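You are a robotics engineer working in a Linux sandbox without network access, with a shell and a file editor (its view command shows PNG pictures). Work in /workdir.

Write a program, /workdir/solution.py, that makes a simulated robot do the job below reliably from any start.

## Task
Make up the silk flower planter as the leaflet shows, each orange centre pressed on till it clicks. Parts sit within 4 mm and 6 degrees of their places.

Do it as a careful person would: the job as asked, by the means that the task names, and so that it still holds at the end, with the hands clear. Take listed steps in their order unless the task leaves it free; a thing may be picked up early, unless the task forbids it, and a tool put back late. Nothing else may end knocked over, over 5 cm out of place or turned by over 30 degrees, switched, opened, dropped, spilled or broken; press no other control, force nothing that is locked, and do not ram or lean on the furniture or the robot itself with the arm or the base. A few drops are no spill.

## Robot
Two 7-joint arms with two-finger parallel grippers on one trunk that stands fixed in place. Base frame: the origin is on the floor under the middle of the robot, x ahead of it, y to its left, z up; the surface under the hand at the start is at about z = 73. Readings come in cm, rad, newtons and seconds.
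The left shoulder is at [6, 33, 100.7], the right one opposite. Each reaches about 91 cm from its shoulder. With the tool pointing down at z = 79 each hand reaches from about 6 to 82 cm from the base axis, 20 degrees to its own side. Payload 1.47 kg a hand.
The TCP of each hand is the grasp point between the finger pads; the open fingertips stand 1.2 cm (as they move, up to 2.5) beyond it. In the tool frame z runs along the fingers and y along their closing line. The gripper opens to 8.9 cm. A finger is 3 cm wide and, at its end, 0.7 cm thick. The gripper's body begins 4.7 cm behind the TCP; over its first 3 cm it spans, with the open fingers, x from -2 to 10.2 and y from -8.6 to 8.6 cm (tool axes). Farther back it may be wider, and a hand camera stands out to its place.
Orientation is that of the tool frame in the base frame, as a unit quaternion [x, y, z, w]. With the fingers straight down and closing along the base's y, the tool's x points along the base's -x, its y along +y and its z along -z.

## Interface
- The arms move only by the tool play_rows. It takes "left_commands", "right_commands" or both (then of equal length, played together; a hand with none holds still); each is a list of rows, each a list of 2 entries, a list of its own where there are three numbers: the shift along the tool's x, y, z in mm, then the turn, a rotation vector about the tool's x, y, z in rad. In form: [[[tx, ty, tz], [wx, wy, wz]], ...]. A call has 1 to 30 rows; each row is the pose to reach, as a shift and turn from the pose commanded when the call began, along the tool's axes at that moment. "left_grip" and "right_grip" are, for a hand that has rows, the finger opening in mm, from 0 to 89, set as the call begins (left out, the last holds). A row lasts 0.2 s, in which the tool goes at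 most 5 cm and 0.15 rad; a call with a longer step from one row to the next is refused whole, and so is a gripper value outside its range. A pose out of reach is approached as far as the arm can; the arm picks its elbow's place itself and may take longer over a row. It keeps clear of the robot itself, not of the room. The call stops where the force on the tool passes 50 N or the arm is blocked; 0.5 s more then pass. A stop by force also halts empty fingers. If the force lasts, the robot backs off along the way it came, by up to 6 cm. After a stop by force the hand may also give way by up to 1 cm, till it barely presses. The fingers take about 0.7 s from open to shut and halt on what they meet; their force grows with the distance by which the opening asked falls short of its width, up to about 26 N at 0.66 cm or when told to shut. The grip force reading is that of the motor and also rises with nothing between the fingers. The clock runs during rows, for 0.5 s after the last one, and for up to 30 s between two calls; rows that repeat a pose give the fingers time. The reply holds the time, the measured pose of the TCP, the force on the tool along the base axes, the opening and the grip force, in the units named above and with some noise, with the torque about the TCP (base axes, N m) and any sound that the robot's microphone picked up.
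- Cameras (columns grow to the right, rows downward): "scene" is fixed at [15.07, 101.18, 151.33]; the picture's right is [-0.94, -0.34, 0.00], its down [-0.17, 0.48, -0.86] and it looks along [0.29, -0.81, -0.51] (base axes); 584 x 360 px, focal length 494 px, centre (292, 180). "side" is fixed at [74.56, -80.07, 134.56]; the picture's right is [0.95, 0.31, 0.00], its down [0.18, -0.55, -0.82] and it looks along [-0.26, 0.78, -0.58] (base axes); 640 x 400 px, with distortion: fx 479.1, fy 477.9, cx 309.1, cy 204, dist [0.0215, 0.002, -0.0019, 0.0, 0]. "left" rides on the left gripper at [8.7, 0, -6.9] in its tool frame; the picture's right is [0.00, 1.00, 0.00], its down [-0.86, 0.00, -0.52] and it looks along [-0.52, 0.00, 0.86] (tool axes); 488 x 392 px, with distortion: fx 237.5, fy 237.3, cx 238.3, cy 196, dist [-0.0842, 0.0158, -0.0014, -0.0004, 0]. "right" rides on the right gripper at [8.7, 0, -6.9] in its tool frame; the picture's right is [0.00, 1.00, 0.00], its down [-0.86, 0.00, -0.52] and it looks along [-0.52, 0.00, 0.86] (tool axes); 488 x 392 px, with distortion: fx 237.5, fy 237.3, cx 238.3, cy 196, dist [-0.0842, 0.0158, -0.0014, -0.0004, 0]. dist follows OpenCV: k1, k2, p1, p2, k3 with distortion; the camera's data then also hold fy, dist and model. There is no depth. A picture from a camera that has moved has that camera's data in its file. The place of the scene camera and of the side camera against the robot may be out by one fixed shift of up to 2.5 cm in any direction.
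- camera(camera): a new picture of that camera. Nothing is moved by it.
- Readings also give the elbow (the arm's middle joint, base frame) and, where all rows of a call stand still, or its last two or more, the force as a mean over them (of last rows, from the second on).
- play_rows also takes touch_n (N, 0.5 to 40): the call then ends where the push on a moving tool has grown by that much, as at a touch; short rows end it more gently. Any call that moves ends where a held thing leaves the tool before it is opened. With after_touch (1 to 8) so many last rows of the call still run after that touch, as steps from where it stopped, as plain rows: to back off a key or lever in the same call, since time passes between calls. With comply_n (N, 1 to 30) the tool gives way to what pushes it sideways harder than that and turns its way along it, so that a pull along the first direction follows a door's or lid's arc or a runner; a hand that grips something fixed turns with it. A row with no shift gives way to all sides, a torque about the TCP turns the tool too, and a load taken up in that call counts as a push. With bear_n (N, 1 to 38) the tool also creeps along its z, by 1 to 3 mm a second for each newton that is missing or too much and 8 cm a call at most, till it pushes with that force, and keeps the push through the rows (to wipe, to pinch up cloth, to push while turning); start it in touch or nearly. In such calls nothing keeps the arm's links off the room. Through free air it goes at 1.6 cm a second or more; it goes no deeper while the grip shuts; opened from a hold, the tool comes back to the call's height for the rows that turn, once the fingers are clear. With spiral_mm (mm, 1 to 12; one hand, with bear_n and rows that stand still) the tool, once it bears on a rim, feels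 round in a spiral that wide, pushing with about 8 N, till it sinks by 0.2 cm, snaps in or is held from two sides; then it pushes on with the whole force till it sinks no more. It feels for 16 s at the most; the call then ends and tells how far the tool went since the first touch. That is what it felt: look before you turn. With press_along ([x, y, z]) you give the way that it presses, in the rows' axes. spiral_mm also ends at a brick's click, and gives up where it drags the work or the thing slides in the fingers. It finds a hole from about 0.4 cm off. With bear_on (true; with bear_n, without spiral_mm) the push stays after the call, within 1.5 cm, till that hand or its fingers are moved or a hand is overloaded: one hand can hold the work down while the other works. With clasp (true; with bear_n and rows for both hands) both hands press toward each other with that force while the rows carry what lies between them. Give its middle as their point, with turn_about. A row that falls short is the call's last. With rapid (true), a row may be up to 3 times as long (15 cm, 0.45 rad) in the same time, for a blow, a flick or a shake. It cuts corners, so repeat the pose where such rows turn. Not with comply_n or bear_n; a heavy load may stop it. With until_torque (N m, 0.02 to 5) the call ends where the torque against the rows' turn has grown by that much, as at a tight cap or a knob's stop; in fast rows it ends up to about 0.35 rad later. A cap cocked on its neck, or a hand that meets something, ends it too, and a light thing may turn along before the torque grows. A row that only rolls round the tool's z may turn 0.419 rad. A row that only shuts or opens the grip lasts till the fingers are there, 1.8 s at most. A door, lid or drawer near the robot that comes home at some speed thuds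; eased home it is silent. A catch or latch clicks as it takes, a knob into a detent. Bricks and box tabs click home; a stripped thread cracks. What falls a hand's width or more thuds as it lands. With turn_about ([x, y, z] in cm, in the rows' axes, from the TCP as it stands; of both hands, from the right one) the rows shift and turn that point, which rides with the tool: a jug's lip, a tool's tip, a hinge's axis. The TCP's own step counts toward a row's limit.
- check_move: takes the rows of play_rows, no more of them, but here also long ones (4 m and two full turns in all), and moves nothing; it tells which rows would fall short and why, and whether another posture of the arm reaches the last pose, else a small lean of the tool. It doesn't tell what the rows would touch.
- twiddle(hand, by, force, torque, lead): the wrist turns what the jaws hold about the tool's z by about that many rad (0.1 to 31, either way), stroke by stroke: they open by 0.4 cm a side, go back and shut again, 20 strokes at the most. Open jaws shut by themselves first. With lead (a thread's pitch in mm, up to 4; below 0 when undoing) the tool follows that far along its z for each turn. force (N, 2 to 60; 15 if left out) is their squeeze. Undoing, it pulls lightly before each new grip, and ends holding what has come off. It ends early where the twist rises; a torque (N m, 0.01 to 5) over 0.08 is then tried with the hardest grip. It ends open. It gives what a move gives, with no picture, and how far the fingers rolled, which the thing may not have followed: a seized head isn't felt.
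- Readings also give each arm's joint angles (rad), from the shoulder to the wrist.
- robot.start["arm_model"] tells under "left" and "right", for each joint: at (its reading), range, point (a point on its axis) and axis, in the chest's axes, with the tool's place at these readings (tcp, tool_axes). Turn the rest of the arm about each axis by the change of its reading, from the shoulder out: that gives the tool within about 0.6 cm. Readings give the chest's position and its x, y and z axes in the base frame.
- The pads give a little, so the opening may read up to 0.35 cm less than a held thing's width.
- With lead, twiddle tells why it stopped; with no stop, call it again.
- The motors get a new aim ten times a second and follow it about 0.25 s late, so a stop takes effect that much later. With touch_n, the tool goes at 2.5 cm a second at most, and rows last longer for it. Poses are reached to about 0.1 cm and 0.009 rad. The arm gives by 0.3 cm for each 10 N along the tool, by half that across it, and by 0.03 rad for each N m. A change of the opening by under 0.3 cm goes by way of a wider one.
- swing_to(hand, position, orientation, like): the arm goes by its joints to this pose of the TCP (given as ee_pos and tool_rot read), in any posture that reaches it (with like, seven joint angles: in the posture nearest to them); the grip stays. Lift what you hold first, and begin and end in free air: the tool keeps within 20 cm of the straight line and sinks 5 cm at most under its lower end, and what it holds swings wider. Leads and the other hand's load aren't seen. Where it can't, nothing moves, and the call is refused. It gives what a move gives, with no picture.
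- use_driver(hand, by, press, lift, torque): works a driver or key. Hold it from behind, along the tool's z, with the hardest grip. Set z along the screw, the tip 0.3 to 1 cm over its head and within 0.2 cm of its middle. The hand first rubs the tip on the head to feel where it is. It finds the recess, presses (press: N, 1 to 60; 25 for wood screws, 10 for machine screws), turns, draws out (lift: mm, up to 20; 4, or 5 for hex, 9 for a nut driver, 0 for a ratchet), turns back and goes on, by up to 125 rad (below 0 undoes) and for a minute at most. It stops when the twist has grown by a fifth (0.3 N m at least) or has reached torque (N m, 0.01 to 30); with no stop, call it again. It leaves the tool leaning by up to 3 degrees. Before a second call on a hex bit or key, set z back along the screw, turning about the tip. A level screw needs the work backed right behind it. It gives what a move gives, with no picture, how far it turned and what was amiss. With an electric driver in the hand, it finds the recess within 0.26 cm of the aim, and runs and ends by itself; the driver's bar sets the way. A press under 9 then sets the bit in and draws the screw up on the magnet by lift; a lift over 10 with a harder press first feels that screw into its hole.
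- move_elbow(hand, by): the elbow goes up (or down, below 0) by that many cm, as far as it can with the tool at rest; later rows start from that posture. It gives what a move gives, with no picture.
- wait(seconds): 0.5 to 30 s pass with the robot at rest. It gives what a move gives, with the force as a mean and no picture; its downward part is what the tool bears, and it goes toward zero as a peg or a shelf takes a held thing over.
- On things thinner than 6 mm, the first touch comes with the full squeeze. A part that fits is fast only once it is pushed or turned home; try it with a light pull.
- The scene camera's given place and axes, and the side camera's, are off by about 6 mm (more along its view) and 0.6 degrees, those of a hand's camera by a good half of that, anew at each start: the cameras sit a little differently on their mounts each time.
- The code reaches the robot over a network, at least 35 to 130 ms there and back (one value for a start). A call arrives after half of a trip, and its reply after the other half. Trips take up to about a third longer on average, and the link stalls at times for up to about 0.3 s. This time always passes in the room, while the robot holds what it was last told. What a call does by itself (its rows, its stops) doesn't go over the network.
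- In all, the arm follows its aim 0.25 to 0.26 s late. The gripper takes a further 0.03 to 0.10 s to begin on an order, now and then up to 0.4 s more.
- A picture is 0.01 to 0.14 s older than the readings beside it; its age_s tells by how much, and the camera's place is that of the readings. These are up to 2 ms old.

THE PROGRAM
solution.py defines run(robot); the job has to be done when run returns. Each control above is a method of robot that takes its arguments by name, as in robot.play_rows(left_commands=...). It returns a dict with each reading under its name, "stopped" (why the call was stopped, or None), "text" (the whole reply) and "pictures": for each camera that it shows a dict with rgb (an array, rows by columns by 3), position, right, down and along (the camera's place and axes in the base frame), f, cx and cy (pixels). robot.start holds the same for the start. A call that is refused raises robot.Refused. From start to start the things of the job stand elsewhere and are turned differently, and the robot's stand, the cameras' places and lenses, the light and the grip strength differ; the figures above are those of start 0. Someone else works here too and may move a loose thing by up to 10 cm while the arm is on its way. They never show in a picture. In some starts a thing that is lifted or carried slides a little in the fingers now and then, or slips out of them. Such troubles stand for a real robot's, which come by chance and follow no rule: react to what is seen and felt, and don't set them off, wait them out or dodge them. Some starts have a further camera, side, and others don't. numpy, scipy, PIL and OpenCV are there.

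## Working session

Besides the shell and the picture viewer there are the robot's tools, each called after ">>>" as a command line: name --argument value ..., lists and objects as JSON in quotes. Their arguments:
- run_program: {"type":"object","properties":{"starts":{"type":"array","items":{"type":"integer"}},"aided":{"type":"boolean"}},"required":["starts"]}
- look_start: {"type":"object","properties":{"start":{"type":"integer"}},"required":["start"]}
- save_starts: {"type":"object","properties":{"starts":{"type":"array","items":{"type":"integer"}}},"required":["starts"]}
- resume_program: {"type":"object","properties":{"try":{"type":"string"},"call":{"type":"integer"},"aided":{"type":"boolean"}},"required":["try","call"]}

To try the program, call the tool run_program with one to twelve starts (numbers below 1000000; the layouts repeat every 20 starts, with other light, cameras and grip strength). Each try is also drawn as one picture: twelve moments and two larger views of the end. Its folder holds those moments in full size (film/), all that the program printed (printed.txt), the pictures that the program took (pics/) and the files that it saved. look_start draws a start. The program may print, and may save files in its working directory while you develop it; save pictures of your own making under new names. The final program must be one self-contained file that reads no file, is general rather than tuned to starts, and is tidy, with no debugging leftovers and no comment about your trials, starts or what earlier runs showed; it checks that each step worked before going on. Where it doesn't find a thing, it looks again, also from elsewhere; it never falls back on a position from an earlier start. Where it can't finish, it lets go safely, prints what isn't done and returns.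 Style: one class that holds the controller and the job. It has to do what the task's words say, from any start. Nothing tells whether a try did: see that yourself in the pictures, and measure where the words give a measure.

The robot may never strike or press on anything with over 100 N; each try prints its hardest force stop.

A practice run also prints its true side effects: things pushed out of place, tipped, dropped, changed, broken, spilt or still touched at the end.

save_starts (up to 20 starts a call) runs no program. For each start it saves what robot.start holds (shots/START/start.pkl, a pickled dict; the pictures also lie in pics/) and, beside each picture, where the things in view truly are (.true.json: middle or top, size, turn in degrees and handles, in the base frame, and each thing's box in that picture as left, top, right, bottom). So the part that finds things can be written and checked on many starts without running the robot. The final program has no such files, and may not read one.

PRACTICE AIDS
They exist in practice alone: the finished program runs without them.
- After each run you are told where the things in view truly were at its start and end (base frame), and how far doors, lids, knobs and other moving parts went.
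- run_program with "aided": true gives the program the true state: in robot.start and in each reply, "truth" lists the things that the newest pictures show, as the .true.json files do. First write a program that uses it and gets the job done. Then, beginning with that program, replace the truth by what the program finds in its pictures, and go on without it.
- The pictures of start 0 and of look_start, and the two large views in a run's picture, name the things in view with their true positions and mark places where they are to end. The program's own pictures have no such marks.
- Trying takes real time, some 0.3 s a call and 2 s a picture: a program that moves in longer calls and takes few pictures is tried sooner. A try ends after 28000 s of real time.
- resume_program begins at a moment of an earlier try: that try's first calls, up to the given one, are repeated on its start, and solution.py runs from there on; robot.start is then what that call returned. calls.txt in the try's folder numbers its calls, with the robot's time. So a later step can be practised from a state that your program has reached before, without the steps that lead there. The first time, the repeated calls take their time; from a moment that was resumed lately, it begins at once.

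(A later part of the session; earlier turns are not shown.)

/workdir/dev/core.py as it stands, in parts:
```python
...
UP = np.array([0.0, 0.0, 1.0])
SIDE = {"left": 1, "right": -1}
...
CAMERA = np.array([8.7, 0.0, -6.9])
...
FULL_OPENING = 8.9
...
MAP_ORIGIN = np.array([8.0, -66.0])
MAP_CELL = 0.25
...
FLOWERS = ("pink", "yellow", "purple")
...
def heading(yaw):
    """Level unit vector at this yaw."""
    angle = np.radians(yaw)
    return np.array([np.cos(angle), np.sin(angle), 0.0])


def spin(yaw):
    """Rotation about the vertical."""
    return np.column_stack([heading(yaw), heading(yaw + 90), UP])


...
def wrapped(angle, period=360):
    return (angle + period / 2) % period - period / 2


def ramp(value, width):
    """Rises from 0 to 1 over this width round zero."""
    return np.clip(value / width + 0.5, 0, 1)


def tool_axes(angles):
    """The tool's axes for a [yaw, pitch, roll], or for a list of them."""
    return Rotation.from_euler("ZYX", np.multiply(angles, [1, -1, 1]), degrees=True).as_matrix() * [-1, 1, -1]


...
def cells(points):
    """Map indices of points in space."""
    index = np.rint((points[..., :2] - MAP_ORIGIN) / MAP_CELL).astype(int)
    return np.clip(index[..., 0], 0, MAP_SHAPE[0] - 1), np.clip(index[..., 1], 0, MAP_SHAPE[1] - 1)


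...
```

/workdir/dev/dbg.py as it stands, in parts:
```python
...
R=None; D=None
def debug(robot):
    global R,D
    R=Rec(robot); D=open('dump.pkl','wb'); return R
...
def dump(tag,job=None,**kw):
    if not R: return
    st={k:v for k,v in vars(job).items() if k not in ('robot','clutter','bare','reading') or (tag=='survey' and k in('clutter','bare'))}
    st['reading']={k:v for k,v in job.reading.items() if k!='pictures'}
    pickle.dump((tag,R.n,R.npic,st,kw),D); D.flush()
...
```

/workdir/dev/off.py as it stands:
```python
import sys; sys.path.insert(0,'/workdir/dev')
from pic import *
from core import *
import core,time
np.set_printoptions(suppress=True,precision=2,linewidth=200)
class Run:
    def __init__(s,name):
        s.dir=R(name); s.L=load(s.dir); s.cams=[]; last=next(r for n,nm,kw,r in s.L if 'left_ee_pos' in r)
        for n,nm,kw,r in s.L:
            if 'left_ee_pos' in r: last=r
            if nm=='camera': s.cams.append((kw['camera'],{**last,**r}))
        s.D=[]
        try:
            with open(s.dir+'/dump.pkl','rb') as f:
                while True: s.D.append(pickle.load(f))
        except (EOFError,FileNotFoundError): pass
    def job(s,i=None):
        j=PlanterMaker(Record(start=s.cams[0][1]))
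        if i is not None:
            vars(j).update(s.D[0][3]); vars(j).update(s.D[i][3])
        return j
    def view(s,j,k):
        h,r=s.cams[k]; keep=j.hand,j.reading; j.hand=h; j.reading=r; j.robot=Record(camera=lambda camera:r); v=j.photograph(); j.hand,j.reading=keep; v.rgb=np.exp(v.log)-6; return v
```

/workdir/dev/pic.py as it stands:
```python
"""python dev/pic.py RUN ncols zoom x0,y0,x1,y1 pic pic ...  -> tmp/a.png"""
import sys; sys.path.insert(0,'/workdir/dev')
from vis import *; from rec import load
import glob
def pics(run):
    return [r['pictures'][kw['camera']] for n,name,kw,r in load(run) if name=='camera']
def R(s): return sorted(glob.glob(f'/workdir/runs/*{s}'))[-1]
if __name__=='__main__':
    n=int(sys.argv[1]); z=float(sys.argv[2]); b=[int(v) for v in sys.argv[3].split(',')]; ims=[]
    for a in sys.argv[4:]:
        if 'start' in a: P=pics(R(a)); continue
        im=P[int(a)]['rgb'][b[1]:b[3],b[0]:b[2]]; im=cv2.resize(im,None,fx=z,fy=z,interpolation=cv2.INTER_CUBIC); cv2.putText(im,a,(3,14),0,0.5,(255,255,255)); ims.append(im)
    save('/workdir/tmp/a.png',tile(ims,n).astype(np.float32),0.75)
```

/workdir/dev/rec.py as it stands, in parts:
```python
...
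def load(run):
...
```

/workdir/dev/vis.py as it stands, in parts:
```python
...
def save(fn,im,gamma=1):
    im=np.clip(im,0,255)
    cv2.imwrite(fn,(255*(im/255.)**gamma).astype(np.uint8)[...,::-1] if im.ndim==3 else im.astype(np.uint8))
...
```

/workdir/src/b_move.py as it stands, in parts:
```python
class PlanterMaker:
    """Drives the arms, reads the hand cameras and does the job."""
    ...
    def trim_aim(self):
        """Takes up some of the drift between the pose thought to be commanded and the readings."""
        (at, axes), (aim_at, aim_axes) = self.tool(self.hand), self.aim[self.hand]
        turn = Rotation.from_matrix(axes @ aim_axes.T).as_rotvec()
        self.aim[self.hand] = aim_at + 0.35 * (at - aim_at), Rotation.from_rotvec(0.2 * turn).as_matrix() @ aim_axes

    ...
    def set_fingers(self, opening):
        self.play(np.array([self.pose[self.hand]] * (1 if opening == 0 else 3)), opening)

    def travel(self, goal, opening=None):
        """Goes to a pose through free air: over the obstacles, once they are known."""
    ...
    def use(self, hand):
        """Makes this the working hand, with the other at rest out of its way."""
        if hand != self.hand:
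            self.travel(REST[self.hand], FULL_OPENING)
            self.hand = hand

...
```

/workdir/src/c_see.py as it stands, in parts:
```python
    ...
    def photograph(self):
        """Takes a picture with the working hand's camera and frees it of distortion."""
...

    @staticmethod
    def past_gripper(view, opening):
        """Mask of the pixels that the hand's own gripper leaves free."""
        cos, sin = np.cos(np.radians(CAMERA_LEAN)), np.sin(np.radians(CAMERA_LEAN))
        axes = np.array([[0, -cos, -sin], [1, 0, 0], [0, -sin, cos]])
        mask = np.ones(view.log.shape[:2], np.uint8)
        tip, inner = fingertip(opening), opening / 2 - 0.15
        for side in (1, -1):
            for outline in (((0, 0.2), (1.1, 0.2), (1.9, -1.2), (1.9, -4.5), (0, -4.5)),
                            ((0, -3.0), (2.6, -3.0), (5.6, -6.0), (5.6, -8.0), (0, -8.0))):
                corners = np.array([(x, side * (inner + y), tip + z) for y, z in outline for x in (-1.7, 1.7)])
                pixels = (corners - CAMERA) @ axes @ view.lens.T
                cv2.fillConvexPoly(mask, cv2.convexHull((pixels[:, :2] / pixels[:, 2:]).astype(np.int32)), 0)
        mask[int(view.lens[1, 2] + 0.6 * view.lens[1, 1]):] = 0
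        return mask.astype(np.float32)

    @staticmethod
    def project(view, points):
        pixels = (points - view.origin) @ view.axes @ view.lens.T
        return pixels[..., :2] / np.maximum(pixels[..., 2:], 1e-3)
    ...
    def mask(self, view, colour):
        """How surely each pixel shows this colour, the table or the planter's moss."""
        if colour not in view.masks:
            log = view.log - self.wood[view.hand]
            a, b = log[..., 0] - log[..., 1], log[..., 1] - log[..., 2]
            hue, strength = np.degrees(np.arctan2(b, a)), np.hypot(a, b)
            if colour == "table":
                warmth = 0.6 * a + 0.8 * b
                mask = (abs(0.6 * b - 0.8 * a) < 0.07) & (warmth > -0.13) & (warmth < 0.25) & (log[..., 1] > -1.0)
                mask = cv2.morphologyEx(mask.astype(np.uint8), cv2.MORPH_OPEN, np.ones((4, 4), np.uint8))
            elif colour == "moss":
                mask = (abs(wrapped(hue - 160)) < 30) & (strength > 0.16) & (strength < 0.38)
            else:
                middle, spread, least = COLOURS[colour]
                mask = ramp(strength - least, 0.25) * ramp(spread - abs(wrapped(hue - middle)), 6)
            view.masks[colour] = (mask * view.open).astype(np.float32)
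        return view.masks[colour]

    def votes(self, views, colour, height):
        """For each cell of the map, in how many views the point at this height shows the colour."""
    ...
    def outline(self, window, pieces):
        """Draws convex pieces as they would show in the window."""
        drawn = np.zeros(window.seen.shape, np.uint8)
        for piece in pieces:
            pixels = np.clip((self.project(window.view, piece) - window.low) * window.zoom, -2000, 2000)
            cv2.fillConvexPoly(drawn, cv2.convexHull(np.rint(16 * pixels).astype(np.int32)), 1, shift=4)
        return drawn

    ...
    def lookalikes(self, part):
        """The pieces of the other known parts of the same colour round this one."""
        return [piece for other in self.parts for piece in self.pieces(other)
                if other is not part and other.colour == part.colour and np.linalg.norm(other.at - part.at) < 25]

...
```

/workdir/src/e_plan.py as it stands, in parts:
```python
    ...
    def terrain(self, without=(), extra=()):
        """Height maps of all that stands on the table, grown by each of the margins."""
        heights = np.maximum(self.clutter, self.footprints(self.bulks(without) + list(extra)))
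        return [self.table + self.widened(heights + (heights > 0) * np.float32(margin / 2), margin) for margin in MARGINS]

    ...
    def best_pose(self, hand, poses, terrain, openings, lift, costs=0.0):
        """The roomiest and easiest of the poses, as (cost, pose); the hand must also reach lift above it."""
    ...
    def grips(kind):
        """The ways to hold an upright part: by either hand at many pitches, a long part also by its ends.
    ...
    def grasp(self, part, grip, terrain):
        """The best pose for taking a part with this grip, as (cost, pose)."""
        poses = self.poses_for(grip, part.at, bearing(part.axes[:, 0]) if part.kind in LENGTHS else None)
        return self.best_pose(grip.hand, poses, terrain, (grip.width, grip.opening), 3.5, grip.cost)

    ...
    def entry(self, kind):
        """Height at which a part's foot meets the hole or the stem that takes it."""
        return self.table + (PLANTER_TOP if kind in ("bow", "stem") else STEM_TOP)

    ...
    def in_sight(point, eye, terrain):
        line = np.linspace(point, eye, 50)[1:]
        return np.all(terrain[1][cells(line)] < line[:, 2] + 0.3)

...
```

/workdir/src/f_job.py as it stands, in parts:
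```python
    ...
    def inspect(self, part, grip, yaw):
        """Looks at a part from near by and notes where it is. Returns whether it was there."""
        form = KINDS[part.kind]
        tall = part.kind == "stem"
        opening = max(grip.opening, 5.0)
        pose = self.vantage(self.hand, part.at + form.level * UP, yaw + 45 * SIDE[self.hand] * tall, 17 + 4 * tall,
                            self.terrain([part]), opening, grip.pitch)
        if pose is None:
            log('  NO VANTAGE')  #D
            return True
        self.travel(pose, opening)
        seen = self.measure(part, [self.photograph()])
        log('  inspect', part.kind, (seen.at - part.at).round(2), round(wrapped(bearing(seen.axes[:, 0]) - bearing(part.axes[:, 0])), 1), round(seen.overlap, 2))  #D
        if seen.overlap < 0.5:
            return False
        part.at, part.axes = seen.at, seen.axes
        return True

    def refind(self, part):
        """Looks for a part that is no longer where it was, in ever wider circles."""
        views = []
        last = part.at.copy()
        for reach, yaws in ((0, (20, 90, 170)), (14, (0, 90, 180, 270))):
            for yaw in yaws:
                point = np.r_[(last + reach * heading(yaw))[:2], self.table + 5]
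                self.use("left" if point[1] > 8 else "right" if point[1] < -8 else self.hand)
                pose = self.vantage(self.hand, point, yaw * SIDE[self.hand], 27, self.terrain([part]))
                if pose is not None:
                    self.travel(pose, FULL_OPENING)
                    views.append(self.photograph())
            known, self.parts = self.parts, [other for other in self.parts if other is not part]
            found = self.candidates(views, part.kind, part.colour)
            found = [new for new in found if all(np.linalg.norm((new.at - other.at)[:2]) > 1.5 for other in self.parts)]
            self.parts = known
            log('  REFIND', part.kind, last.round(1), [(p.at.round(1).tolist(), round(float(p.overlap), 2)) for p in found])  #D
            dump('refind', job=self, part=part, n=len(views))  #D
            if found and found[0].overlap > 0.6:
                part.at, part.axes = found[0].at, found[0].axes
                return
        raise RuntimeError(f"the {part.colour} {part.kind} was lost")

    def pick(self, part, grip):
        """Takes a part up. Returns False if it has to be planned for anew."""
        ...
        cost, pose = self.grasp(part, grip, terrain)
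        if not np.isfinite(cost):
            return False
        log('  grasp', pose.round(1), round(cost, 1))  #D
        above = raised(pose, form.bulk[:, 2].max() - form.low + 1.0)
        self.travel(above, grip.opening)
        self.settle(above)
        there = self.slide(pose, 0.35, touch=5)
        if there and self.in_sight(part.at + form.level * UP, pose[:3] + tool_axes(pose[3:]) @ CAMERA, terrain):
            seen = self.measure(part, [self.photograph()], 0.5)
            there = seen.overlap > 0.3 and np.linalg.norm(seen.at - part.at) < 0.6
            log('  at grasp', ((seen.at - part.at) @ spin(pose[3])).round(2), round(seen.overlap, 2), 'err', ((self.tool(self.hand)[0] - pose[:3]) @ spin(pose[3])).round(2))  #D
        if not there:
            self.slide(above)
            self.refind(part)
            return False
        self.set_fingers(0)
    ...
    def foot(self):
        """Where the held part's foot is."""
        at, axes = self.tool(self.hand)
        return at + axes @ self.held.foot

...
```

```bash
cd /workdir && export OMP_NUM_THREADS=1 && sed -n 352,385p runs/014_start178/log.txt | cut -c1-170 && python dev/pic.py 4 1.5 120,90,370,330 start178 71 72 73 74 77 78 79 80
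```

```text
  DROPPED calyx [51.   2.  82.1]
  #244 t501 r n5 [47.08, 3.64, 94.7] F [0.4, -0.7, 0.3] w 8.9 {'right_grip': 89.0}  
  #245 pic74 right
  #246 t504 r n12 [50.89, 6.02, 94.94] F [0.1, 0.5, 0.8] w 8.9 {'right_grip': 89.0}  
  #247 pic75 right
  #248 t507 r n13 [54.81, 2.65, 94.92] F [0.9, -0.2, 0.2] w 8.9 {'right_grip': 89.0}  
  #249 pic76 right
  REFIND calyx [51.  2. 73.] [([46.0, 7.8, 73.0], 0.75), ([65.7, -14.5, 73.0], 0.42), ([80.1, -0.1, 73.0], 0.39), ([79.4, -0.9, 73.0], 0.37), ([64.9, -18.6, 73.0], 0.33),
PLAN calyx purple [46.   7.8 73. ] right 0 0 True 0.4
  #250 t513 r n14 [46.22, 7.15, 81.74] F [0.1, -0.4, 0.3] w 5.03 {'right_grip': 50.0}  
  #251 pic77 right
  inspect calyx [-0.06  0.23  0.  ] 0.0 0.83
  grasp [ 46.    8.   75.6 -80.    0.    0. ] 0.4
  #252 t514 r n4 [45.97, 8.06, 77.49] F [-0.3, 0.6, -0.9] w 4.61 {'right_grip': 46.5}  
  #253 t516 r n7 [46.03, 8.03, 75.73] F [0.1, 0.2, -0.1] w 4.61 {'touch_n': 5}  
  #254 pic78 right
  at grasp [-0.14 -0.01  0.  ] 0.81 err [-0.02  0.    0.08]
  #255 t518 r n1 [46.02, 8.03, 75.73] F [-0.1, -0.9, -0.1] w 3.07 {'right_grip': 0.0}  
  #256 pic79 right
  peek closed calyx [-0.06  0.08  0.  ] 0.0 0.82 w 3.07
  #257 t520 r n6 [46.06, 8.02, 78.63] F [-0.8, 0.0, 1.0] w 3.07   
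  setting [ 64.5 -16.6  86.8 -20.    0.    0. ] 0.0
  #258 t523 r n15 [64.48, -16.72, 93.76] F [-0.2, -0.9, -0.1] w 3.07   
  #259 pic80 right
  peek hover calyx [-0.1   0.12  0.  ] 0.0 0.75 w 3.07
  #260 t526 r n9 [64.52, -16.65, 90.8] F [-0.3, 1.1, 1.1] w 3.07   
  #261 t528 r n30 [64.54, -16.53, 90.08] F [-0.5, 1.1, 0.8] w 3.04 {'touch_n': 5} stopped in row 11 (right hand): touch;  
  probe [0. 0.] foot [-0.01  0.06] over seat 3.25 over entry -0.15 
  #262 pic81 right
  peek miss calyx [0.02 0.18 0.  ] 0.0 0.72 w 3.04
  #263 t530 r n3 [64.54, -16.51, 90.65] F [0.2, -0.5, 0.1] w 3.04   
  #264 t531 r n2 [64.62, -16.69, 90.75] F [0.1, 1.1, -0.3] w 3.04   
  #265 t533 r n30 [64.68, -16.78, 90.07] F [-0.3, 0.2, 0.9] w 3.04 {'touch_n': 5} stopped in row 10 (right hand): touch;  
  probe [ 0.08 -0.07] foot [ 0.13 -0.2 ] over seat 3.24 over entry -0.16 
```

View /workdir/tmp/a.png

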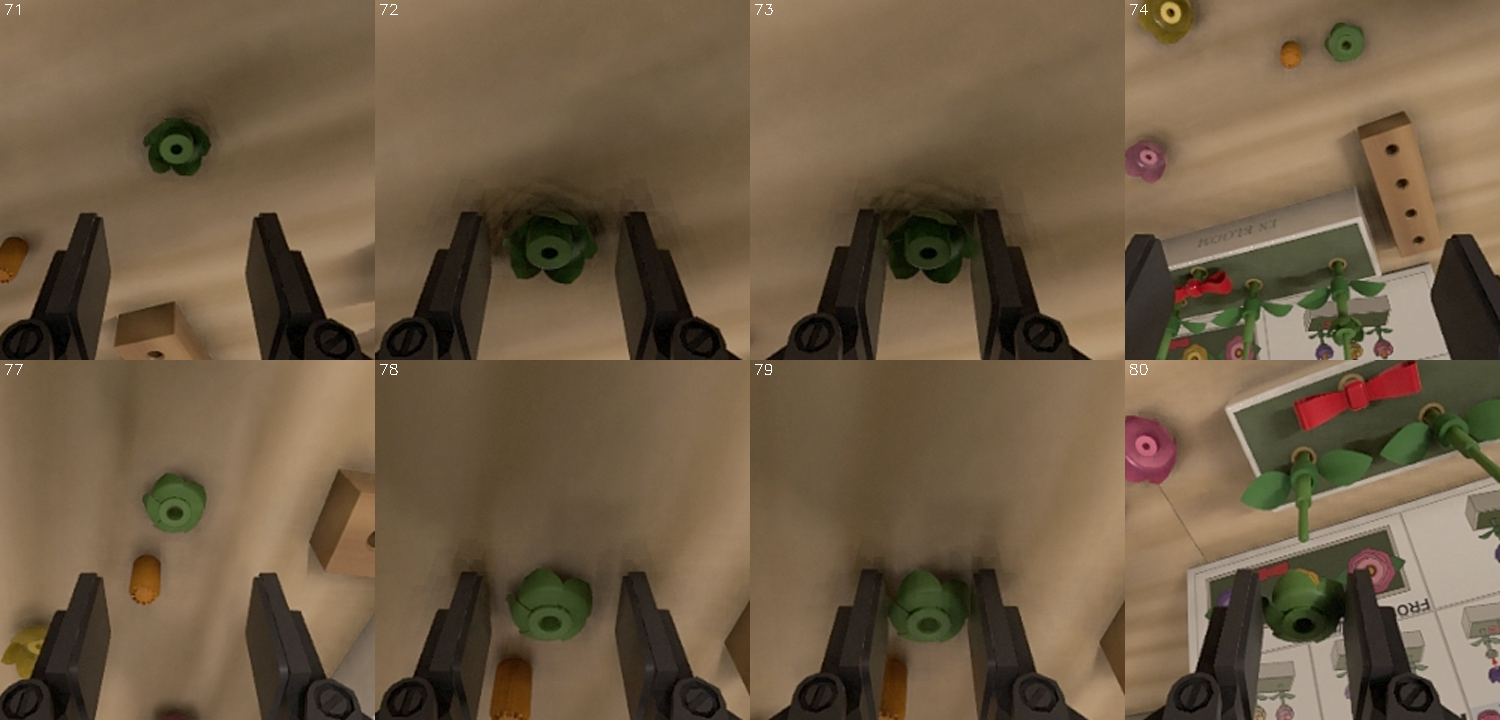

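```bash
cd /workdir && cat > tmp/probes.py <<'E'
import sys,re,glob
for run in sorted(sum([glob.glob('/workdir/runs/'+a+'*') for a in sys.argv[1:]],[])):
    L=open(run+'/log.txt').read().split('\n'); cur=None
    out=[]
    for i,l in enumerate(L):
        if l.startswith('PLAN'): cur=[l[:70],[]]; out.append(cur)
        if 'probe' in l and cur:
            m=re.search(r'foot \[(.*?)\] over seat (\S+)',l); x,y=map(float,m.group(1).split()); F=re.search(r'F (\[.*?\]) w (\S+)',L[i-1] if 'push' not in L[i-1] else L[i-2])
            cur[1].append(f'({x*10:.1f},{y*10:.1f}){m.group(2)}'+(f' w{F.group(2)}' if len(cur[1])%6==0 else ''))
    for h,p in out:
        if len(p)>3: print(run[-8:],h,'\n   ',' '.join(p))
E
python tmp/probes.py 014
```

```text
start178 PLAN leaf yellow [52.5 -5.2 73. ] right 0 0 True 2.9 
    (0.8,1.0)3.56 w1.84 (2.4,1.8)3.58 (2.3,0.6)3.57 (2.2,2.3)3.56 (1.0,2.1)3.56 (-1.7,0.7)3.55 (1.0,-2.0)3.56 w1.84 (-0.5,4.3)3.59 (-2.1,-2.9)-0.1
start178 PLAN calyx purple [46.   7.8 73. ] right 0 0 True 0.4 
    (-0.1,0.6)3.25 w3.04 (1.3,-2.0)3.24 (0.8,0.5)3.22 (-0.2,-0.9)3.24 (-3.8,0.7)-0.18
start178 PLAN centre pink [ 34.8 -44.2  73. ] right 0 0 True 0.7 
    (1.3,1.2)-0.0 w1.54 (2.4,0.9)0.01 (2.1,0.3)-0.01 (1.6,-0.3)-0.0 (1.2,0.9)0.01 (-0.3,1.0)-0.01 (-0.7,-0.9)-0.0 w1.54 (-3.4,2.0)0.62 (1.7,-0.5)0.0 (5.0,-2.3)0.61 (1.7,1.2)0.01 (1.9,0.8)-0.0 (1.5,0.4)0.01 w1.54 (1.5,0.6)-0.0 (0.2,0.1)-0.01
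start203 PLAN calyx yellow [46.2  3.7 73. ] left 0 0 True 0.1 
    (0.5,0.4)3.36 w3.19 (-0.8,-0.2)3.35 (0.2,-1.5)3.34 (3.9,0.4)3.34 (-3.5,-1.4)3.2 (-3.8,-0.7)3.2 (-4.7,-2.4)3.1 w2.89 (-3.0,-3.8)3.1 (-2.5,-3.0)3.05 (-3.1,-3.2)3.07 (-2.9,-3.2)3.08 (-3.4,-3.8)3.02 (-2.4,-4.0)3.03 w2.89 (-4.4,-3.4)3.06 (-3.5,-4.3)3.01 (-2.9,-4.8)2.96 (-3.3,-4.9)2.95 (-3.3,-5.3)2.94 (-3.4,-5.2)2.98 w2.89 (-4.6,-5.5)2.96 (-3.5,-4.7)2.9
_start21 PLAN leaf purple [49.4 10.5 72.9] right 0 0 True 2.1 
    (1.6,-0.2)3.63 w1.91 (2.4,0.2)3.63 (2.8,-1.0)3.63 (2.5,-0.6)3.65 (2.4,-0.8)3.64 (2.0,-0.9)3.62 (1.6,-0.7)3.62 w1.83 (1.9,-1.2)3.62 (0.9,-0.3)3.61 (0.4,2.9)3.63 (-1.2,-1.8)3.59 (1.4,-3.2)3.6 (-1.8,0.7)3.45 w1.83 (-3.1,1.4)3.55 (-3.2,-0.7)3.58 (-1.1,0.3)-0.09
start245 PLAN leaf yellow [77.8 24.9 73. ] left -8 0 True 6.6 
    (0.7,-0.6)4.04 w1.74 (-0.2,-0.9)4.03 (0.0,-0.2)4.05 (0.4,-1.1)0.05
start245 PLAN calyx purple [45.3 21.1 73. ] right 0 0 True 0.3 
    (1.2,0.7)3.28 w2.9 (0.2,0.2)3.31 (2.0,-0.8)3.28 (-2.7,1.5)3.31 (-0.9,-2.5)3.39 (4.5,1.2)3.22 (6.0,0.1)3.29 w2.9 (3.2,3.1)2.48 (3.7,4.5)2.46 (4.7,3.5)2.47 (3.6,3.7)2.46 (4.0,2.1)2.49 (0.5,4.5)2.48 w2.9 (2.3,1.5)2.51 (3.2,3.7)2.45 (3.0,6.8)2.41 (6.2,6.0)2.77 (3.4,4.5)3.06 (2.6,3.8)2.47 w2.9 (2.6,3.6)2.48 (4.1,2.9)2.46 (3.2,2.8)2.46 (3.8,2.9)2.47 (2.8,3.3)2.45
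start245 PLAN small purple [ 65.1 -21.8  73. ] right 8 0 True 3.4 
    (1.7,1.2)1.08 w4.06 (0.9,0.4)1.06 (0.1,0.2)1.07 (2.4,-1.9)0.07
_start66 PLAN leaf purple [36.  13.5 73. ] right 0 0 True 2.0 
    (2.0,0.0)3.66 w1.83 (3.4,1.0)3.67 (3.1,-1.0)3.67 (3.4,1.2)3.67 (4.0,0.5)3.68 (3.5,0.5)3.66 (3.7,0.8)3.67 w1.83 (3.7,1.2)3.67 (3.3,1.1)3.65 (2.7,1.4)3.66 (-1.3,-0.8)-0.07
_start66 PLAN centre purple [ 42.8 -23.2  73. ] left 0 0 True 0.0 
    (1.1,-1.8)0.03 w1.55 (1.3,-1.9)0.03 (0.5,-1.9)0.04 (1.6,-2.2)0.03 (1.3,-2.6)0.02 (2.0,-1.6)0.03 (2.3,-1.5)0.03 w1.55 (0.8,1.5)0.65 (-2.2,-2.0)0.67 (3.5,-3.8)0.03 (2.8,-2.9)0.04 (3.1,-2.2)0.04 (3.5,-3.2)0.02 w1.55 (2.3,-4.9)0.66 (2.3,-2.9)0.01 (1.8,-2.6)0.04 (4.2,-3.1)0.03 (4.0,-3.4)0.05 (4.3,-3.9)0.02 w1.55 (4.5,-0.9)0.68 (2.8,-2.7)0.02 (3.4,-2.7)0.03 (2.9,-1.6)0.02 (3.0,-2.0)0.04
_start87 PLAN leaf yellow [41.3 36.  73. ] left -16 0 True 7.8 
    (0.2,-0.7)3.65 w1.67 (0.4,-1.9)3.66 (-0.6,-1.0)3.65 (1.4,-1.4)3.66 (0.5,0.0)3.66 (-1.4,0.9)3.66 (4.3,1.0)3.67 w1.67 (-2.9,-3.4)3.63 (2.0,2.8)3.67 (0.3,-5.2)3.62 (4.6,-3.5)3.65 (-3.2,-1.2)3.67 (-1.1,4.0)3.66 w1.67 (-3.4,1.8)3.67 (-1.7,-6.1)3.64 (3.5,-6.6)3.63 (-5.5,-0.9)3.65 (7.4,-1.7)3.67 (-4.5,-5.1)3.66 w1.67 (4.2,3.7)3.67 (1.7,4.8)3.68 (2.9,-3.7)3.64 (1.6,-7.9)3.65 (-3.6,3.6)3.68
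```

```bash
cd /workdir && export OMP_NUM_THREADS=1 && cat > tmp/t18.py <<'E'
import sys,pickle,glob; sys.path.insert(0,'/workdir/dev')
import numpy as np
from scipy.spatial.transform import Rotation as Ro
np.set_printoptions(suppress=True,precision=2,linewidth=200)
from collections import defaultdict
S=defaultdict(list)
for run in glob.glob('/workdir/runs/014*'):
    last={}; prev={}
    with open(run+'/rec.pkl','rb') as f:
        while True:
            try: n,name,kw,r=pickle.load(f)
            except EOFError: break
            if name!='play_rows': continue
            h='left' if 'left_commands' in kw else 'right'
            p=np.array(r[h+'_ee_pos']); R=Ro.from_quat(r[h+'_tool_rot']).as_matrix()
            if h in last:
                p0,R0,stop0=last[h]; d=R0@np.array(kw[h+'_commands'][-1][0])/10; w=np.linalg.norm(kw[h+'_commands'][-1][1])
                L=np.linalg.norm(d); lat=np.linalg.norm(d[:2])
                t='still' if L<0.06 else ('down' if d[2]<0 else 'up') if lat<0.3*L and w<0.03 else 'small' if L<1 else 'travel'
                if t in('down','up'): t+='S' if L<1.2 else 'L'
                e=p-p0-d
                if not stop0: S[prev.get(h,'')+'>'+t+('!' if r['stopped'] else '')].append(e*10)
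                prev[h]=t
            last[h]=p,R,r['stopped']
for k,v in sorted(S.items()):
    v=np.array(v)
    if len(v)>7: print(f'{k:18s}',len(v),'mean',v.mean(0),'sd',v.std(0))
E
python tmp/t18.py
```

```text
>travel            14 mean [-0.34  0.11 -0.47] sd [1.35 0.94 0.71]
downL>downL        166 mean [ 0.04 -0.1   0.34] sd [0.63 0.62 1.17]
downL>downL!       14 mean [ 0.53  0.27 23.73] sd [ 0.78  0.59 11.96]
downL>downS        54 mean [0.28 0.02 1.86] sd [0.54 0.52 1.46]
downL>downS!       16 mean [ 0.33 -0.09  3.2 ] sd [0.29 0.49 0.59]
downL>small        13 mean [-0.05  0.    0.05] sd [0.53 0.57 0.46]
downL>still        167 mean [ 0.04 -0.02  0.02] sd [0.23 0.21 0.58]
downS>still        46 mean [-0.09  0.03 -0.67] sd [0.28 0.24 1.24]
downS>upS          32 mean [-0.5   0.37 -4.72] sd [0.39 0.87 0.15]
small>downL        28 mean [0.14 0.13 0.71] sd [0.78 0.6  1.36]
small>downL!       76 mean [ 0.53  0.04 27.93] sd [0.61 0.65 6.71]
still>downL        14 mean [ 0.35 -0.2   1.07] sd [0.56 0.68 1.43]
still>downL!       17 mean [ 0.57  0.07 22.52] sd [ 0.39  0.61 10.78]
still>upL          238 mean [-0.07  0.   -0.52] sd [0.6  0.57 1.33]
travel>downL       221 mean [ 0.1  -0.    0.01] sd [0.76 0.8  0.77]
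travel>downL!      19 mean [ 0.28 -0.28 11.01] sd [ 0.5   0.38 11.76]
travel>travel      285 mean [ 0.17 -0.1  -0.08] sd [1.2  0.97 1.09]
upL>downL!         18 mean [ 0.48 -0.43  4.81] sd [0.46 0.61 1.79]
upL>still          8 mean [-0.07  0.13  0.18] sd [0.43 0.44 0.37]
upL>travel         242 mean [-0.17  0.04  0.  ] sd [1.14 1.01 1.26]
upS>downL!         15 mean [ 0.61 -0.12 25.68] sd [0.61 0.5  5.88]
upS>small          85 mean [-0.06 -0.04 -0.  ] sd [0.44 0.43 0.5 ]
upS>still          11 mean [0.08 0.1  0.11] sd [0.37 0.55 0.42]
upS>upL            34 mean [-0.26  0.18 -1.74] sd [0.6  0.54 0.71]
upS>upS            14 mean [0.04 0.03 0.11] sd [0.44 0.41 0.5 ]
```

```bash
cd /workdir && export OMP_NUM_THREADS=1 && cat > tmp/t19.py <<'E'
import sys,pickle,glob; sys.path.insert(0,'/workdir/dev')
import numpy as np
from scipy.spatial.transform import Rotation as Ro
from scipy.optimize import least_squares
np.set_printoptions(suppress=True,precision=1,linewidth=200)
run='/workdir/runs/'+sys.argv[1]; C=[]
with open(run+'/rec.pkl','rb') as f:
    while True:
        try: n,name,kw,r=pickle.load(f)
        except EOFError: break
        if name=='play_rows':
            h='left' if 'left_commands' in kw else 'right'
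            if h==sys.argv[2]: C.append((n,np.array(kw[h+'_commands'][-1]),np.array(r[h+'_ee_pos']),Ro.from_quat(r[h+'_tool_rot']).as_matrix(),r['stopped'],len(kw[h+'_commands'])))
# segments without stops
segs=[[]]
for c in C:
    if c[4]: segs.append([])
    else: segs[-1].append(c)
def res(v,s):
    p=s[0][2]+v[:3]; R=Ro.from_rotvec(v[3:]).as_matrix()@s[0][3]; out=[]
    for i,c in enumerate(s):
        if i: p=p+R@c[1][0]/10; R=R@Ro.from_rotvec(c[1][1]).as_matrix()
        out.append(np.r_[10*(c[2]-p),1000*Ro.from_matrix(c[3]@R.T).as_rotvec()])
    return np.array(out)
s=max(segs,key=len)[:int(sys.argv[3])]
v=least_squares(lambda v:(res(v,s)*[1,1,1,.2,.2,.2]).ravel(),np.zeros(6)).x
E=res(v,s)
for c,e in zip(s,E): print(c[0],c[2],e,c[5])
print(E.std(0))
E
python tmp/t19.py 014_start66 right 60
```

```text
1 [ 33.9 -54.1 104.1] [-0.6 -0.9 -0.  -0.4  4.8  0.7] 15
27 [ 42.2 -33.9 102. ] [ 0.3  0.7 -0.9 -0.3  2.2 -3. ] 8
29 [ 42.7  -6.  101.9] [ 0.5  0.5 -2.  -2.7  2.  -2.9] 9
31 [ 42.2 -22.7 103.2] [ 0.9  0.5  0.2  3.3  2.  -4.1] 14
33 [ 32.3 -22.  102.5] [ 0.7  0.6 -0.7  4.6 -1.   0.8] 15
35 [ 63.7 -33.4 103.8] [ 0.9  2.9 -0.8 -0.7 -0.9  0.1] 11
37 [ 59.7 -12.8 103.8] [-0.2  0.9 -0.4 -1.4  0.3 -3.1] 8
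39 [ 52.1 -39.  103.1] [ 0.   0.2 -1.   0.8  0.8 -4.3] 17
41 [54.1  1.2 95. ] [ 0.3  0.5 -1.6  2.2  2.2 -2. ] 13
43 [52.4  4.1 91.9] [ 0.2  0.9  0.7  2.1 -0.6 -3. ] 16
45 [54.2  2.  96. ] [ 1.  -0.4  1.2  3.8  2.2 -2.1] 13
47 [45.6  7.5 95. ] [ 1.   0.9  0.3  0.6  5.6 -0.4] 12
49 [55.3  4.5 90.4] [ 1.1  2.  -0.   1.5  1.9 -1.8] 6
51 [ 34.  -54.2 104.1] [-0.7 -0.8  0.2 -0.3 -1.6  2.2] 18
169 [36.6 13.  81.7] [-0.4  0.7 -1.9  1.2  1.2 -3.3] 20
171 [35.9 13.3 77.9] [-0.9 -0.7 -0.5  1.2  1.2 -1.7] 4
172 [35.9 13.4 77.9] [-0.9  0.  -0.4  1.2  1.2 -1.7] 1
173 [36.  13.2 75.8] [-0.7 -1.6  1.   1.2  1.2 -1.8] 8
175 [36.  13.2 75.8] [-0.7 -1.5  1.1  1.2  1.2 -1.8] 1
177 [35.9 13.3 78.7] [-1.3 -1.3 -0.1  1.2  1.2 -1.8] 6
178 [55.1  4.1 93.9] [-1.5  0.3  0.5 -3.1 -0.2  1.3] 12
180 [55.   4.  90.8] [-2.2  0.2 -0.6 -3.9 -0.5  1.9] 9
181 [55.2  3.9 90.8] [-1.5 -0.3 -0.7 -4.8 -0.7  2.5] 1
182 [55.2  3.9 87.2] [-1.5 -0.7 -0.4 -5.6 -1.   3. ] 30
183 [55.2  3.9 83.6] [-1.  -0.7 -0.3 -5.6 -1.   3. ] 30
184 [55.2  3.9 83.3] [-1.2 -0.7  0.  -5.6 -1.   3. ] 4
185 [55.2  3.9 83.3] [-1.2 -0.7  0.  -5.6 -1.   3. ] 3
186 [55.2  4.  91.6] [-0.8  0.   0.2 -6.5 -1.3  3.6] 11
188 [ 34.1 -54.1 103.8] [ 0.5 -0.7 -0.5  2.2 -2.9 -1.9] 18
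203 [36.8 13.1 82.2] [ 2.2  1.2  2.8 -1.1 -3.4 -6.6] 20
205 [36.1 13.5 77.9] [ 2.  -0.1  0.2 -0.9 -3.9  0.7] 4
206 [36.1 13.4 75.6] [ 1.7 -0.4  0.2 -0.7 -4.5  1.1] 8
208 [36.1 13.4 75.6] [ 1.7 -0.5  0.2 -0.7 -4.5  1.1] 1
210 [36.  13.5 78.8] [ 1.5  0.4  1.3 -0.5 -5.   1.4] 6
211 [54.9 -4.9 93.6] [-1.3 -0.2  1.3  3.  -1.4 -2.6] 13
213 [55.2 -4.9 90.6] [ 0.7 -0.7  0.9  3.8 -1.2 -3.1] 9
214 [55.2 -4.9 87. ] [ 1.3 -0.6  0.6  4.7 -0.9 -3.7] 30
[1.1 0.9 0.9 3.1 2.4 2.5]
```

```bash
cd /workdir && export OMP_NUM_THREADS=1 && cat > tmp/t20.py <<'E'
import sys; sys.path.insert(0,'/workdir/dev')
from off import *
ims=[]
for name in sys.argv[1:]:
    r=Run(name)
    idx=[i for i,d in enumerate(r.D) if d[0]=='hover' and d[4]['part'].kind=='calyx'][1]
    j=r.job(idx); v=r.view(j,r.D[idx][2]-1)
    log=v.log-j.wood[v.hand]; a,b=log[...,0]-log[...,1],log[...,1]-log[...,2]; hue=np.degrees(np.arctan2(b,a))%360; s=np.hypot(a,b)
    lin=np.exp(v.log)-6; l2=np.log(np.maximum(lin,1)+1)-np.log(np.exp(j.wood[v.hand])-5); s2=np.hypot(l2[...,0]-l2[...,1],l2[...,1]-l2[...,2])
    g=(abs(hue-150)<45)
    S=cv2.applyColorMap(np.clip(s*g*255,0,255).astype(np.uint8),cv2.COLORMAP_TURBO)[...,::-1]
    H=cv2.applyColorMap(np.clip((hue-105)/90*g*(s>0.14)*255,0,255).astype(np.uint8),cv2.COLORMAP_TURBO)[...,::-1]
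    c=(slice(40,300),slice(110,370)); ims.append(np.vstack([np.clip(v.rgb[c]*1.3,0,255),S[c],H[c]]))
save('tmp/a.png',np.hstack(ims))
E
python tmp/t20.py start21 014_start66 014_start87 014_start178 start203 start245
```

```text
(no output)
```

View /workdir/tmp/a.png

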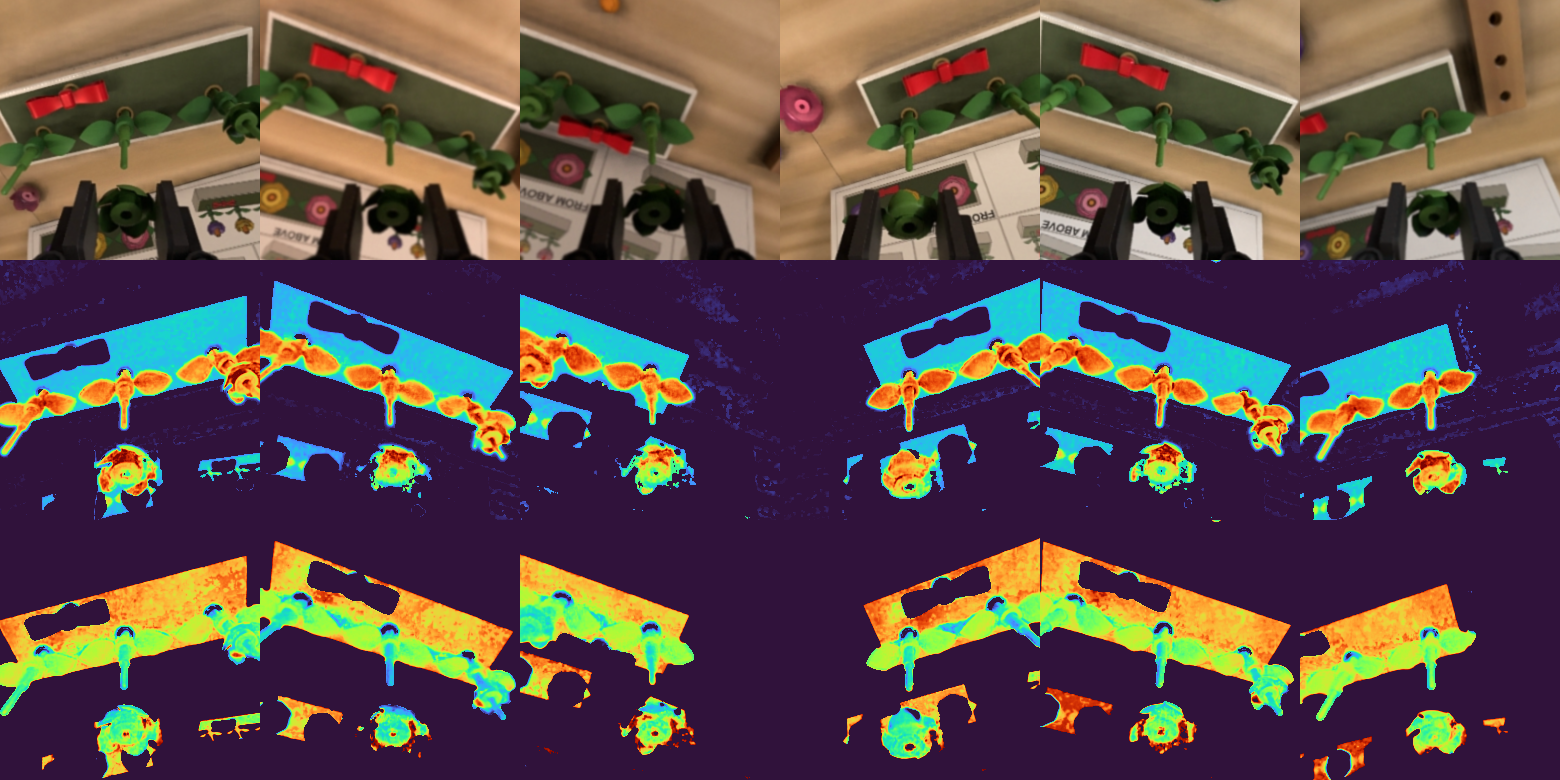

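```bash
cd /workdir && export OMP_NUM_THREADS=1 && cp -r src tmp/src_v2 && python - <<'E'
import re
def sub(f,a,b):
    s=open(f).read(); assert s.count(a)==1,(f,a,s.count(a)); open(f,'w').write(s.replace(a,b))
sub('src/c_see.py','''                mask = ramp(strength - least, 0.25) * ramp(spread - abs(wrapped(hue - middle)), 6)
''','''                if colour == "green":
                    moss = cv2.morphologyEx(self.mask(view, "moss"), cv2.MORPH_OPEN, np.ones((4, 4), np.uint8))
                    least = least + 0.27 * cv2.dilate(moss, np.ones((5, 5), np.uint8))
                mask = ramp(strength - least, 0.25) * ramp(spread - abs(wrapped(hue - middle)), 6)
''')
sub('src/b_move.py','aim_at + 0.35 * (at - aim_at), Rotation.from_rotvec(0.2 * turn)','aim_at + 0.65 * (at - aim_at), Rotation.from_rotvec(0.3 * turn)')
s=open('src/e_plan.py').read()
s=s[:s.index('    @staticmethod\n    def in_sight')]+'''    @staticmethod
    def hidden(point, eye, terrain):
        """For how long a stretch the line of sight to a point runs through other things."""
        line = np.linspace(point, eye, 50)[1:]
        return np.mean(terrain[1][cells(line)] > line[:, 2] + 0.3) * np.linalg.norm(eye - point)

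    def vantage(self, point, yaw, lean, distance, terrain, opening=FULL_OPENING, pitch=0):
        """A pose from which the working hand's camera sees the point, looking about along this yaw and lean."""
        poses, costs = [], []
        for turn, slant, extra in product((0, 15, -15, 30, -30, 50, -50, 75, -75, 110, -110, 180), (4, 16, 28, 40, 52), (0, 5, 12)):
            ray = np.sin(np.radians(slant)) * heading(yaw + turn) - np.cos(np.radians(slant)) * UP
            cost = min(self.hidden(point, point - distance * ray, terrain), 6) + abs(turn) / 30 + abs(slant - lean) / 25 + extra / 4
            for tilt in (slant - 28, slant - 18, slant - 8):
                angles = (yaw + turn, tilt, 0)
                poses.append(np.r_[point - (distance + extra) * ray - tool_axes(angles) @ CAMERA, angles])
                costs.append(cost + abs(tilt - pitch) / 40)
        return self.best_pose(self.hand, poses, terrain, (opening,), 1.0, np.array(costs))[1]

'''
open('src/e_plan.py','w').write(s)
sub('src/f_job.py','''self.vantage(self.hand, part.at + form.level * UP, yaw + 45 * SIDE[self.hand] * tall, 17 + 4 * tall,''','''self.vantage(part.at + form.level * UP, yaw + 45 * SIDE[self.hand] * tall, 24, 17 + 4 * tall,''')
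sub('src/f_job.py','self.vantage(self.hand, point, yaw * SIDE[self.hand], 27,','self.vantage(point, yaw * SIDE[self.hand], 24, 27,')
sub('src/f_job.py','if there and self.in_sight(','if there and not self.hidden(')
E
python build.py; cat > dev/exp.py <<'E'
"""development only: experiments that go on from a dump of an earlier try"""
import sys; sys.path.insert(0,'/workdir/dev')
import pickle, numpy as np, dbg, core
from core import *
def dumps(run):
    D=[]
    with open(f'/workdir/runs/{run}/dump.pkl','rb') as f:
        try:
            while True: D.append(pickle.load(f))
        except EOFError: return D
def resumed(robot,run,n):
    D=dumps(run); robot=dbg.debug(robot)
    st=[d for d in D if d[1]==n][-1][3]
    j=PlanterMaker(Record(start=st['reading'])); vars(j).update([d for d in D if d[0]=='survey'][0][3]); vars(j).update(st); j.robot=robot
    dbg.dump('survey',job=j); return j
def truth_near(j,part,at):
    T=dbg.R.last_truth or []; key={'large':'large '+part.colour,'small':'small '+part.colour}.get(part.kind,part.kind)
    T=[t for t in T if key in t['name'] and all(np.linalg.norm(np.array(t['centre'][:2])-o.at[:2])>1 or abs(t['foot_top_z'][0]-o.at[2])>0.6 for o in j.parts if o is not part and o.kind==part.kind)]
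    return min(T,key=lambda t:np.linalg.norm(np.array(t['centre'][:2])-at[:2])) if T else None
def strays(j,part,views,near):
    for view in views:
        whole=Record(view=view,low=0,zoom=1,seen=view.open)
        view.masks['stray']=j.mask(view,part.colour)*(1-cv2.dilate(j.outline(whole,j.lookalikes(part)),np.ones((7,7),np.uint8)))
    H=np.r_[0.6:16:1.0]
    S=np.array([cv2.GaussianBlur(j.votes(views,'stray',h)-j.votes(views,'table',h),(0,0),1.5) for h in H])*j.bare
    k,a,b=np.unravel_index(S.argmax(),S.shape)
    return np.r_[np.array([a,b])*MAP_CELL+MAP_ORIGIN,j.table+H[k]],S.max()
def around(j,point,lean,dist,yaws,part):
    V=[]; t=j.terrain([part])
    for yaw in yaws:
        pose=j.vantage(point,yaw*SIDE[j.hand],lean,dist,t)
        if pose is not None: j.travel(pose,FULL_OPENING); V.append(j.photograph())
    return V
def drop(j,part,where,rng):
    t=j.terrain([part]); grips=j.grips(part.kind)
    cost,grip=min(((j.grasp(part,g,t)[0],g) for g in grips),key=lambda w:w[0])
    log('PLAN drop',part.kind,part.colour,part.at.round(1),grip.hand,grip.pitch,round(cost,1))
    if not np.isfinite(cost) or not j.pick(part,grip): return
    hole=j.hole(part.colour if part.colour in FLOWERS else 'bow' if part.kind=='bow' else rng.choice(FLOWERS))
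    pose=j.pose[j.hand].copy(); foot=j.foot()
    if where=='table':
        room=ndimage.distance_transform_edt(j.bare&(j.terrain()[0]<=j.table+0.01))*MAP_CELL
        C=np.c_[rng.uniform(34,j.planter.at[0]-8,40),rng.uniform(-30,30,40)]; C=C[SIDE[j.hand]*C[:,1]>-10]; c=C[room[cells(C)].argmax()]
        goal=np.r_[c,j.table+rng.uniform(3,16)]
    else:
        goal=np.r_[hole[:2]-[rng.choice([0,0,rng.uniform(0,3),rng.uniform(2,7)]),0]+rng.normal(0,0.15,2),j.entry(part.kind)+rng.uniform(0.8,2.5)]
    pose[:3]+=goal-foot; pose[3]=20*SIDE[j.hand]; j.travel(pose); at=j.foot()
    j.set_fingers(j.held.opening); j.held=None; j.parts=[p for p in j.parts if p is not part]
    n0=dbg.R.npic; V=around(j,np.r_[at[:2],j.table+2],24,30,(20,90,170),part); t=truth_near(j,part,at); p,s=strays(j,part,V,at)
    n1=dbg.R.npic
    if s>1.5:
        j.use("left" if p[1]>12 else "right" if p[1]<-12 else j.hand); around(j,p,40,17+5*(part.kind=='stem'),(0,90,180),part); t=truth_near(j,part,at) or t
    log('DROP',part.kind,'from',(at-[0,0,73]).round(1),'planter frame',((at-j.planter.at)@spin(j.planter.yaw)).round(1)[:2],'seen',((p-j.planter.at)@spin(j.planter.yaw)).round(1),round(float(s),1),'moved',np.linalg.norm((p-at)[:2]).round(1),t and (t['centre'][:2],t['foot_top_z'],t['tilt']),n0,n1,dbg.R.npic)
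    dbg.dump('drop',job=j,part=part,at=at,p=p,t=t,pics=(n0,n1,dbg.R.npic))
    if s>1.5:
        part.at=np.r_[p[:2],p[2]-0.6]; part.kind={'stem':'leaf','bow':'leaf'}.get(part.kind,part.kind); part.hole=None; j.parts.append(part)
E
python - <<'E'
import sys; sys.path.insert(0,'/workdir/dev')
from exp import *
for r in ('014_start66','014_start245','014_start87','014_start21'):
    print(r,[(d[0][:2]+d[4]['part'].kind[:3] if d[4] else d[0],d[1]) for d in dumps(r) if d[0] in('survey','after')])
E
cat > solution.py <<'E'
import sys; sys.path.insert(0,'/workdir/dev')
from exp import *
def run(robot):
    j=resumed(robot,'014_start66',49); rng=np.random.default_rng(1)
    for part in sorted(j.parts,key=lambda p:['calyx','small','large','centre','leaf','bow','stem'].index(p.kind)):
        try: drop(j,part,'table',rng)
        except RuntimeError as e: log('ERR',e); j.held=None
E
sed -n 48,52p runs/014_start66/calls.txt | cut -c1-150
```

```text
1082 lines
014_start66 [('survey', 50), ('afbow', 93), ('afste', 109), ('afste', 125), ('afste', 141), ('aflea', 187), ('aflea', 251), ('aflea', 283), ('afcal', 299), ('afcal', 315), ('afcal', 331), ('aflar', 347), ('aflar', 363), ('aflar', 382), ('afsma', 398), ('afsma', 414), ('afsma', 429), ('afcen', 445), ('afcen', 462), ('afcen', 594)]
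014_start245 [('survey', 52), ('afbow', 81), ('afste', 97), ('afste', 113), ('afste', 129), ('aflea', 160), ('aflea', 187), ('aflea', 218), ('afcal', 328), ('afcal', 344), ('afcal', 360), ('aflar', 377), ('aflar', 392), ('aflar', 407), ('afsma', 434), ('afsma', 449), ('afsma', 464), ('afcen', 479), ('afcen', 495), ('afcen', 512)]
014_start87 [('survey', 54), ('afbow', 71), ('afste', 87), ('afste', 103), ('afste', 119), ('aflea', 234), ('aflea', 253), ('aflea', 287), ('afcal', 303), ('afcal', 320), ('afcal', 337), ('aflar', 353), ('aflar', 368), ('aflar', 383), ('afsma', 398), ('afsma', 413), ('afsma', 429), ('afcen', 445), ('afcen', 462), ('afcen', 477)]
014_start21 [('survey', 52), ('afbow', 81), ('afste', 97), ('afste', 115), ('afste', 131), ('aflea', 150), ('aflea', 168), ('aflea', 247), ('afcal', 265), ('afcal', 282), ('afcal', 301), ('aflar', 317), ('aflar', 337), ('aflar', 352), ('afsma', 367), ('afsma', 382), ('afsma', 397), ('afcen', 413), ('afcen', 429), ('afcen', 445)]
48 79.7 s camera
49 81.5 s play_rows
50 81.6 s camera
51 100.0 s play_rows
52 104.8 s play_rows
```

```bash
cd /workdir && sed -i "s/'014_start66',49/'014_start66',50/" solution.py
```

```text
(no output)
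```

>>> resume_program --try "014_start66" --call 50 --aided true

```text
start 66: the program ran to its end; ended at 767 s after 381 calls; force stops 0; side effects: none; picture: runs/015_start66/film.png
truly, at the start (base frame, cm): flower planter middle [54.3, 4.0, 75.4], turned -90.0 degrees; flower stem middle [51.0, 23.5, 80.0], turned -72.0 degrees; leaf pair middle [40.8, 11.4, 73.7], turned -179.0 degrees; flower calyx middle [40.3, 31.1, 73.5], turned 168.0 degrees; large pink petal cup middle [41.5, -2.2, 74.0], turned 160.0 degrees; small pink petal cup middle [62.9, -15.2, 74.0], turned 11.0 degrees; flower stem middle [54.6, 24.7, 80.0], turned -72.0 degrees; leaf pair middle [64.7, 25.5, 73.7], turned -89.0 degrees; flower calyx middle [32.7, 37.5, 73.5], turned 18.0 degrees; large yellow petal cup middle [51.9, -22.3, 74.0], turned 172.0 degrees; small yellow petal cup middle [34.0, 22.5, 74.0], turned -36.0 degrees; flower stem middle [58.2, 25.9, 80.0], turned -72.0 degrees; leaf pair middle [55.4, 35.1, 73.7], turned -18.0 degrees; flower calyx middle [41.4, 6.2, 73.5], turned 60.0 degrees; large purple petal cup middle [63.5, -4.4, 74.0], turned 0.0 degrees; small purple petal cup middle [30.8, 4.0, 74.0], turned -31.0 degrees
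truly, at the end (base frame, cm): flower planter middle [54.3, 4.0, 75.4], turned -90.0 degrees; flower stem middle [41.9, 6.3, 79.5], turned -83.0 degrees; leaf pair middle [41.8, 13.6, 73.7], turned -148.0 degrees; flower calyx middle [39.5, 27.3, 73.5], turned -171.0 degrees; large pink petal cup middle [44.9, -29.5, 74.0], turned 173.0 degrees; small pink petal cup middle [36.8, -15.1, 74.0], turned 3.0 degrees; flower stem middle [45.3, 8.9, 79.5], turned -77.0 degrees; leaf pair middle [64.7, 25.5, 73.7], turned -89.0 degrees; flower calyx middle [34.1, -6.0, 73.5], turned 29.0 degrees; large yellow petal cup middle [36.8, -27.3, 74.1], turned 175.0 degrees; small yellow petal cup middle [34.1, 15.5, 74.0], turned -43.0 degrees; flower stem middle [36.0, 13.0, 73.8], turned 169.0 degrees; leaf pair middle [55.4, 35.1, 73.7], turned -18.0 degrees; flower calyx middle [40.6, 17.0, 73.5], turned 56.0 degrees; large purple petal cup middle [44.8, -8.3, 74.0], turned 21.0 degrees; small purple petal cup middle [34.7, 4.6, 74.0], turned -34.0 degrees
```

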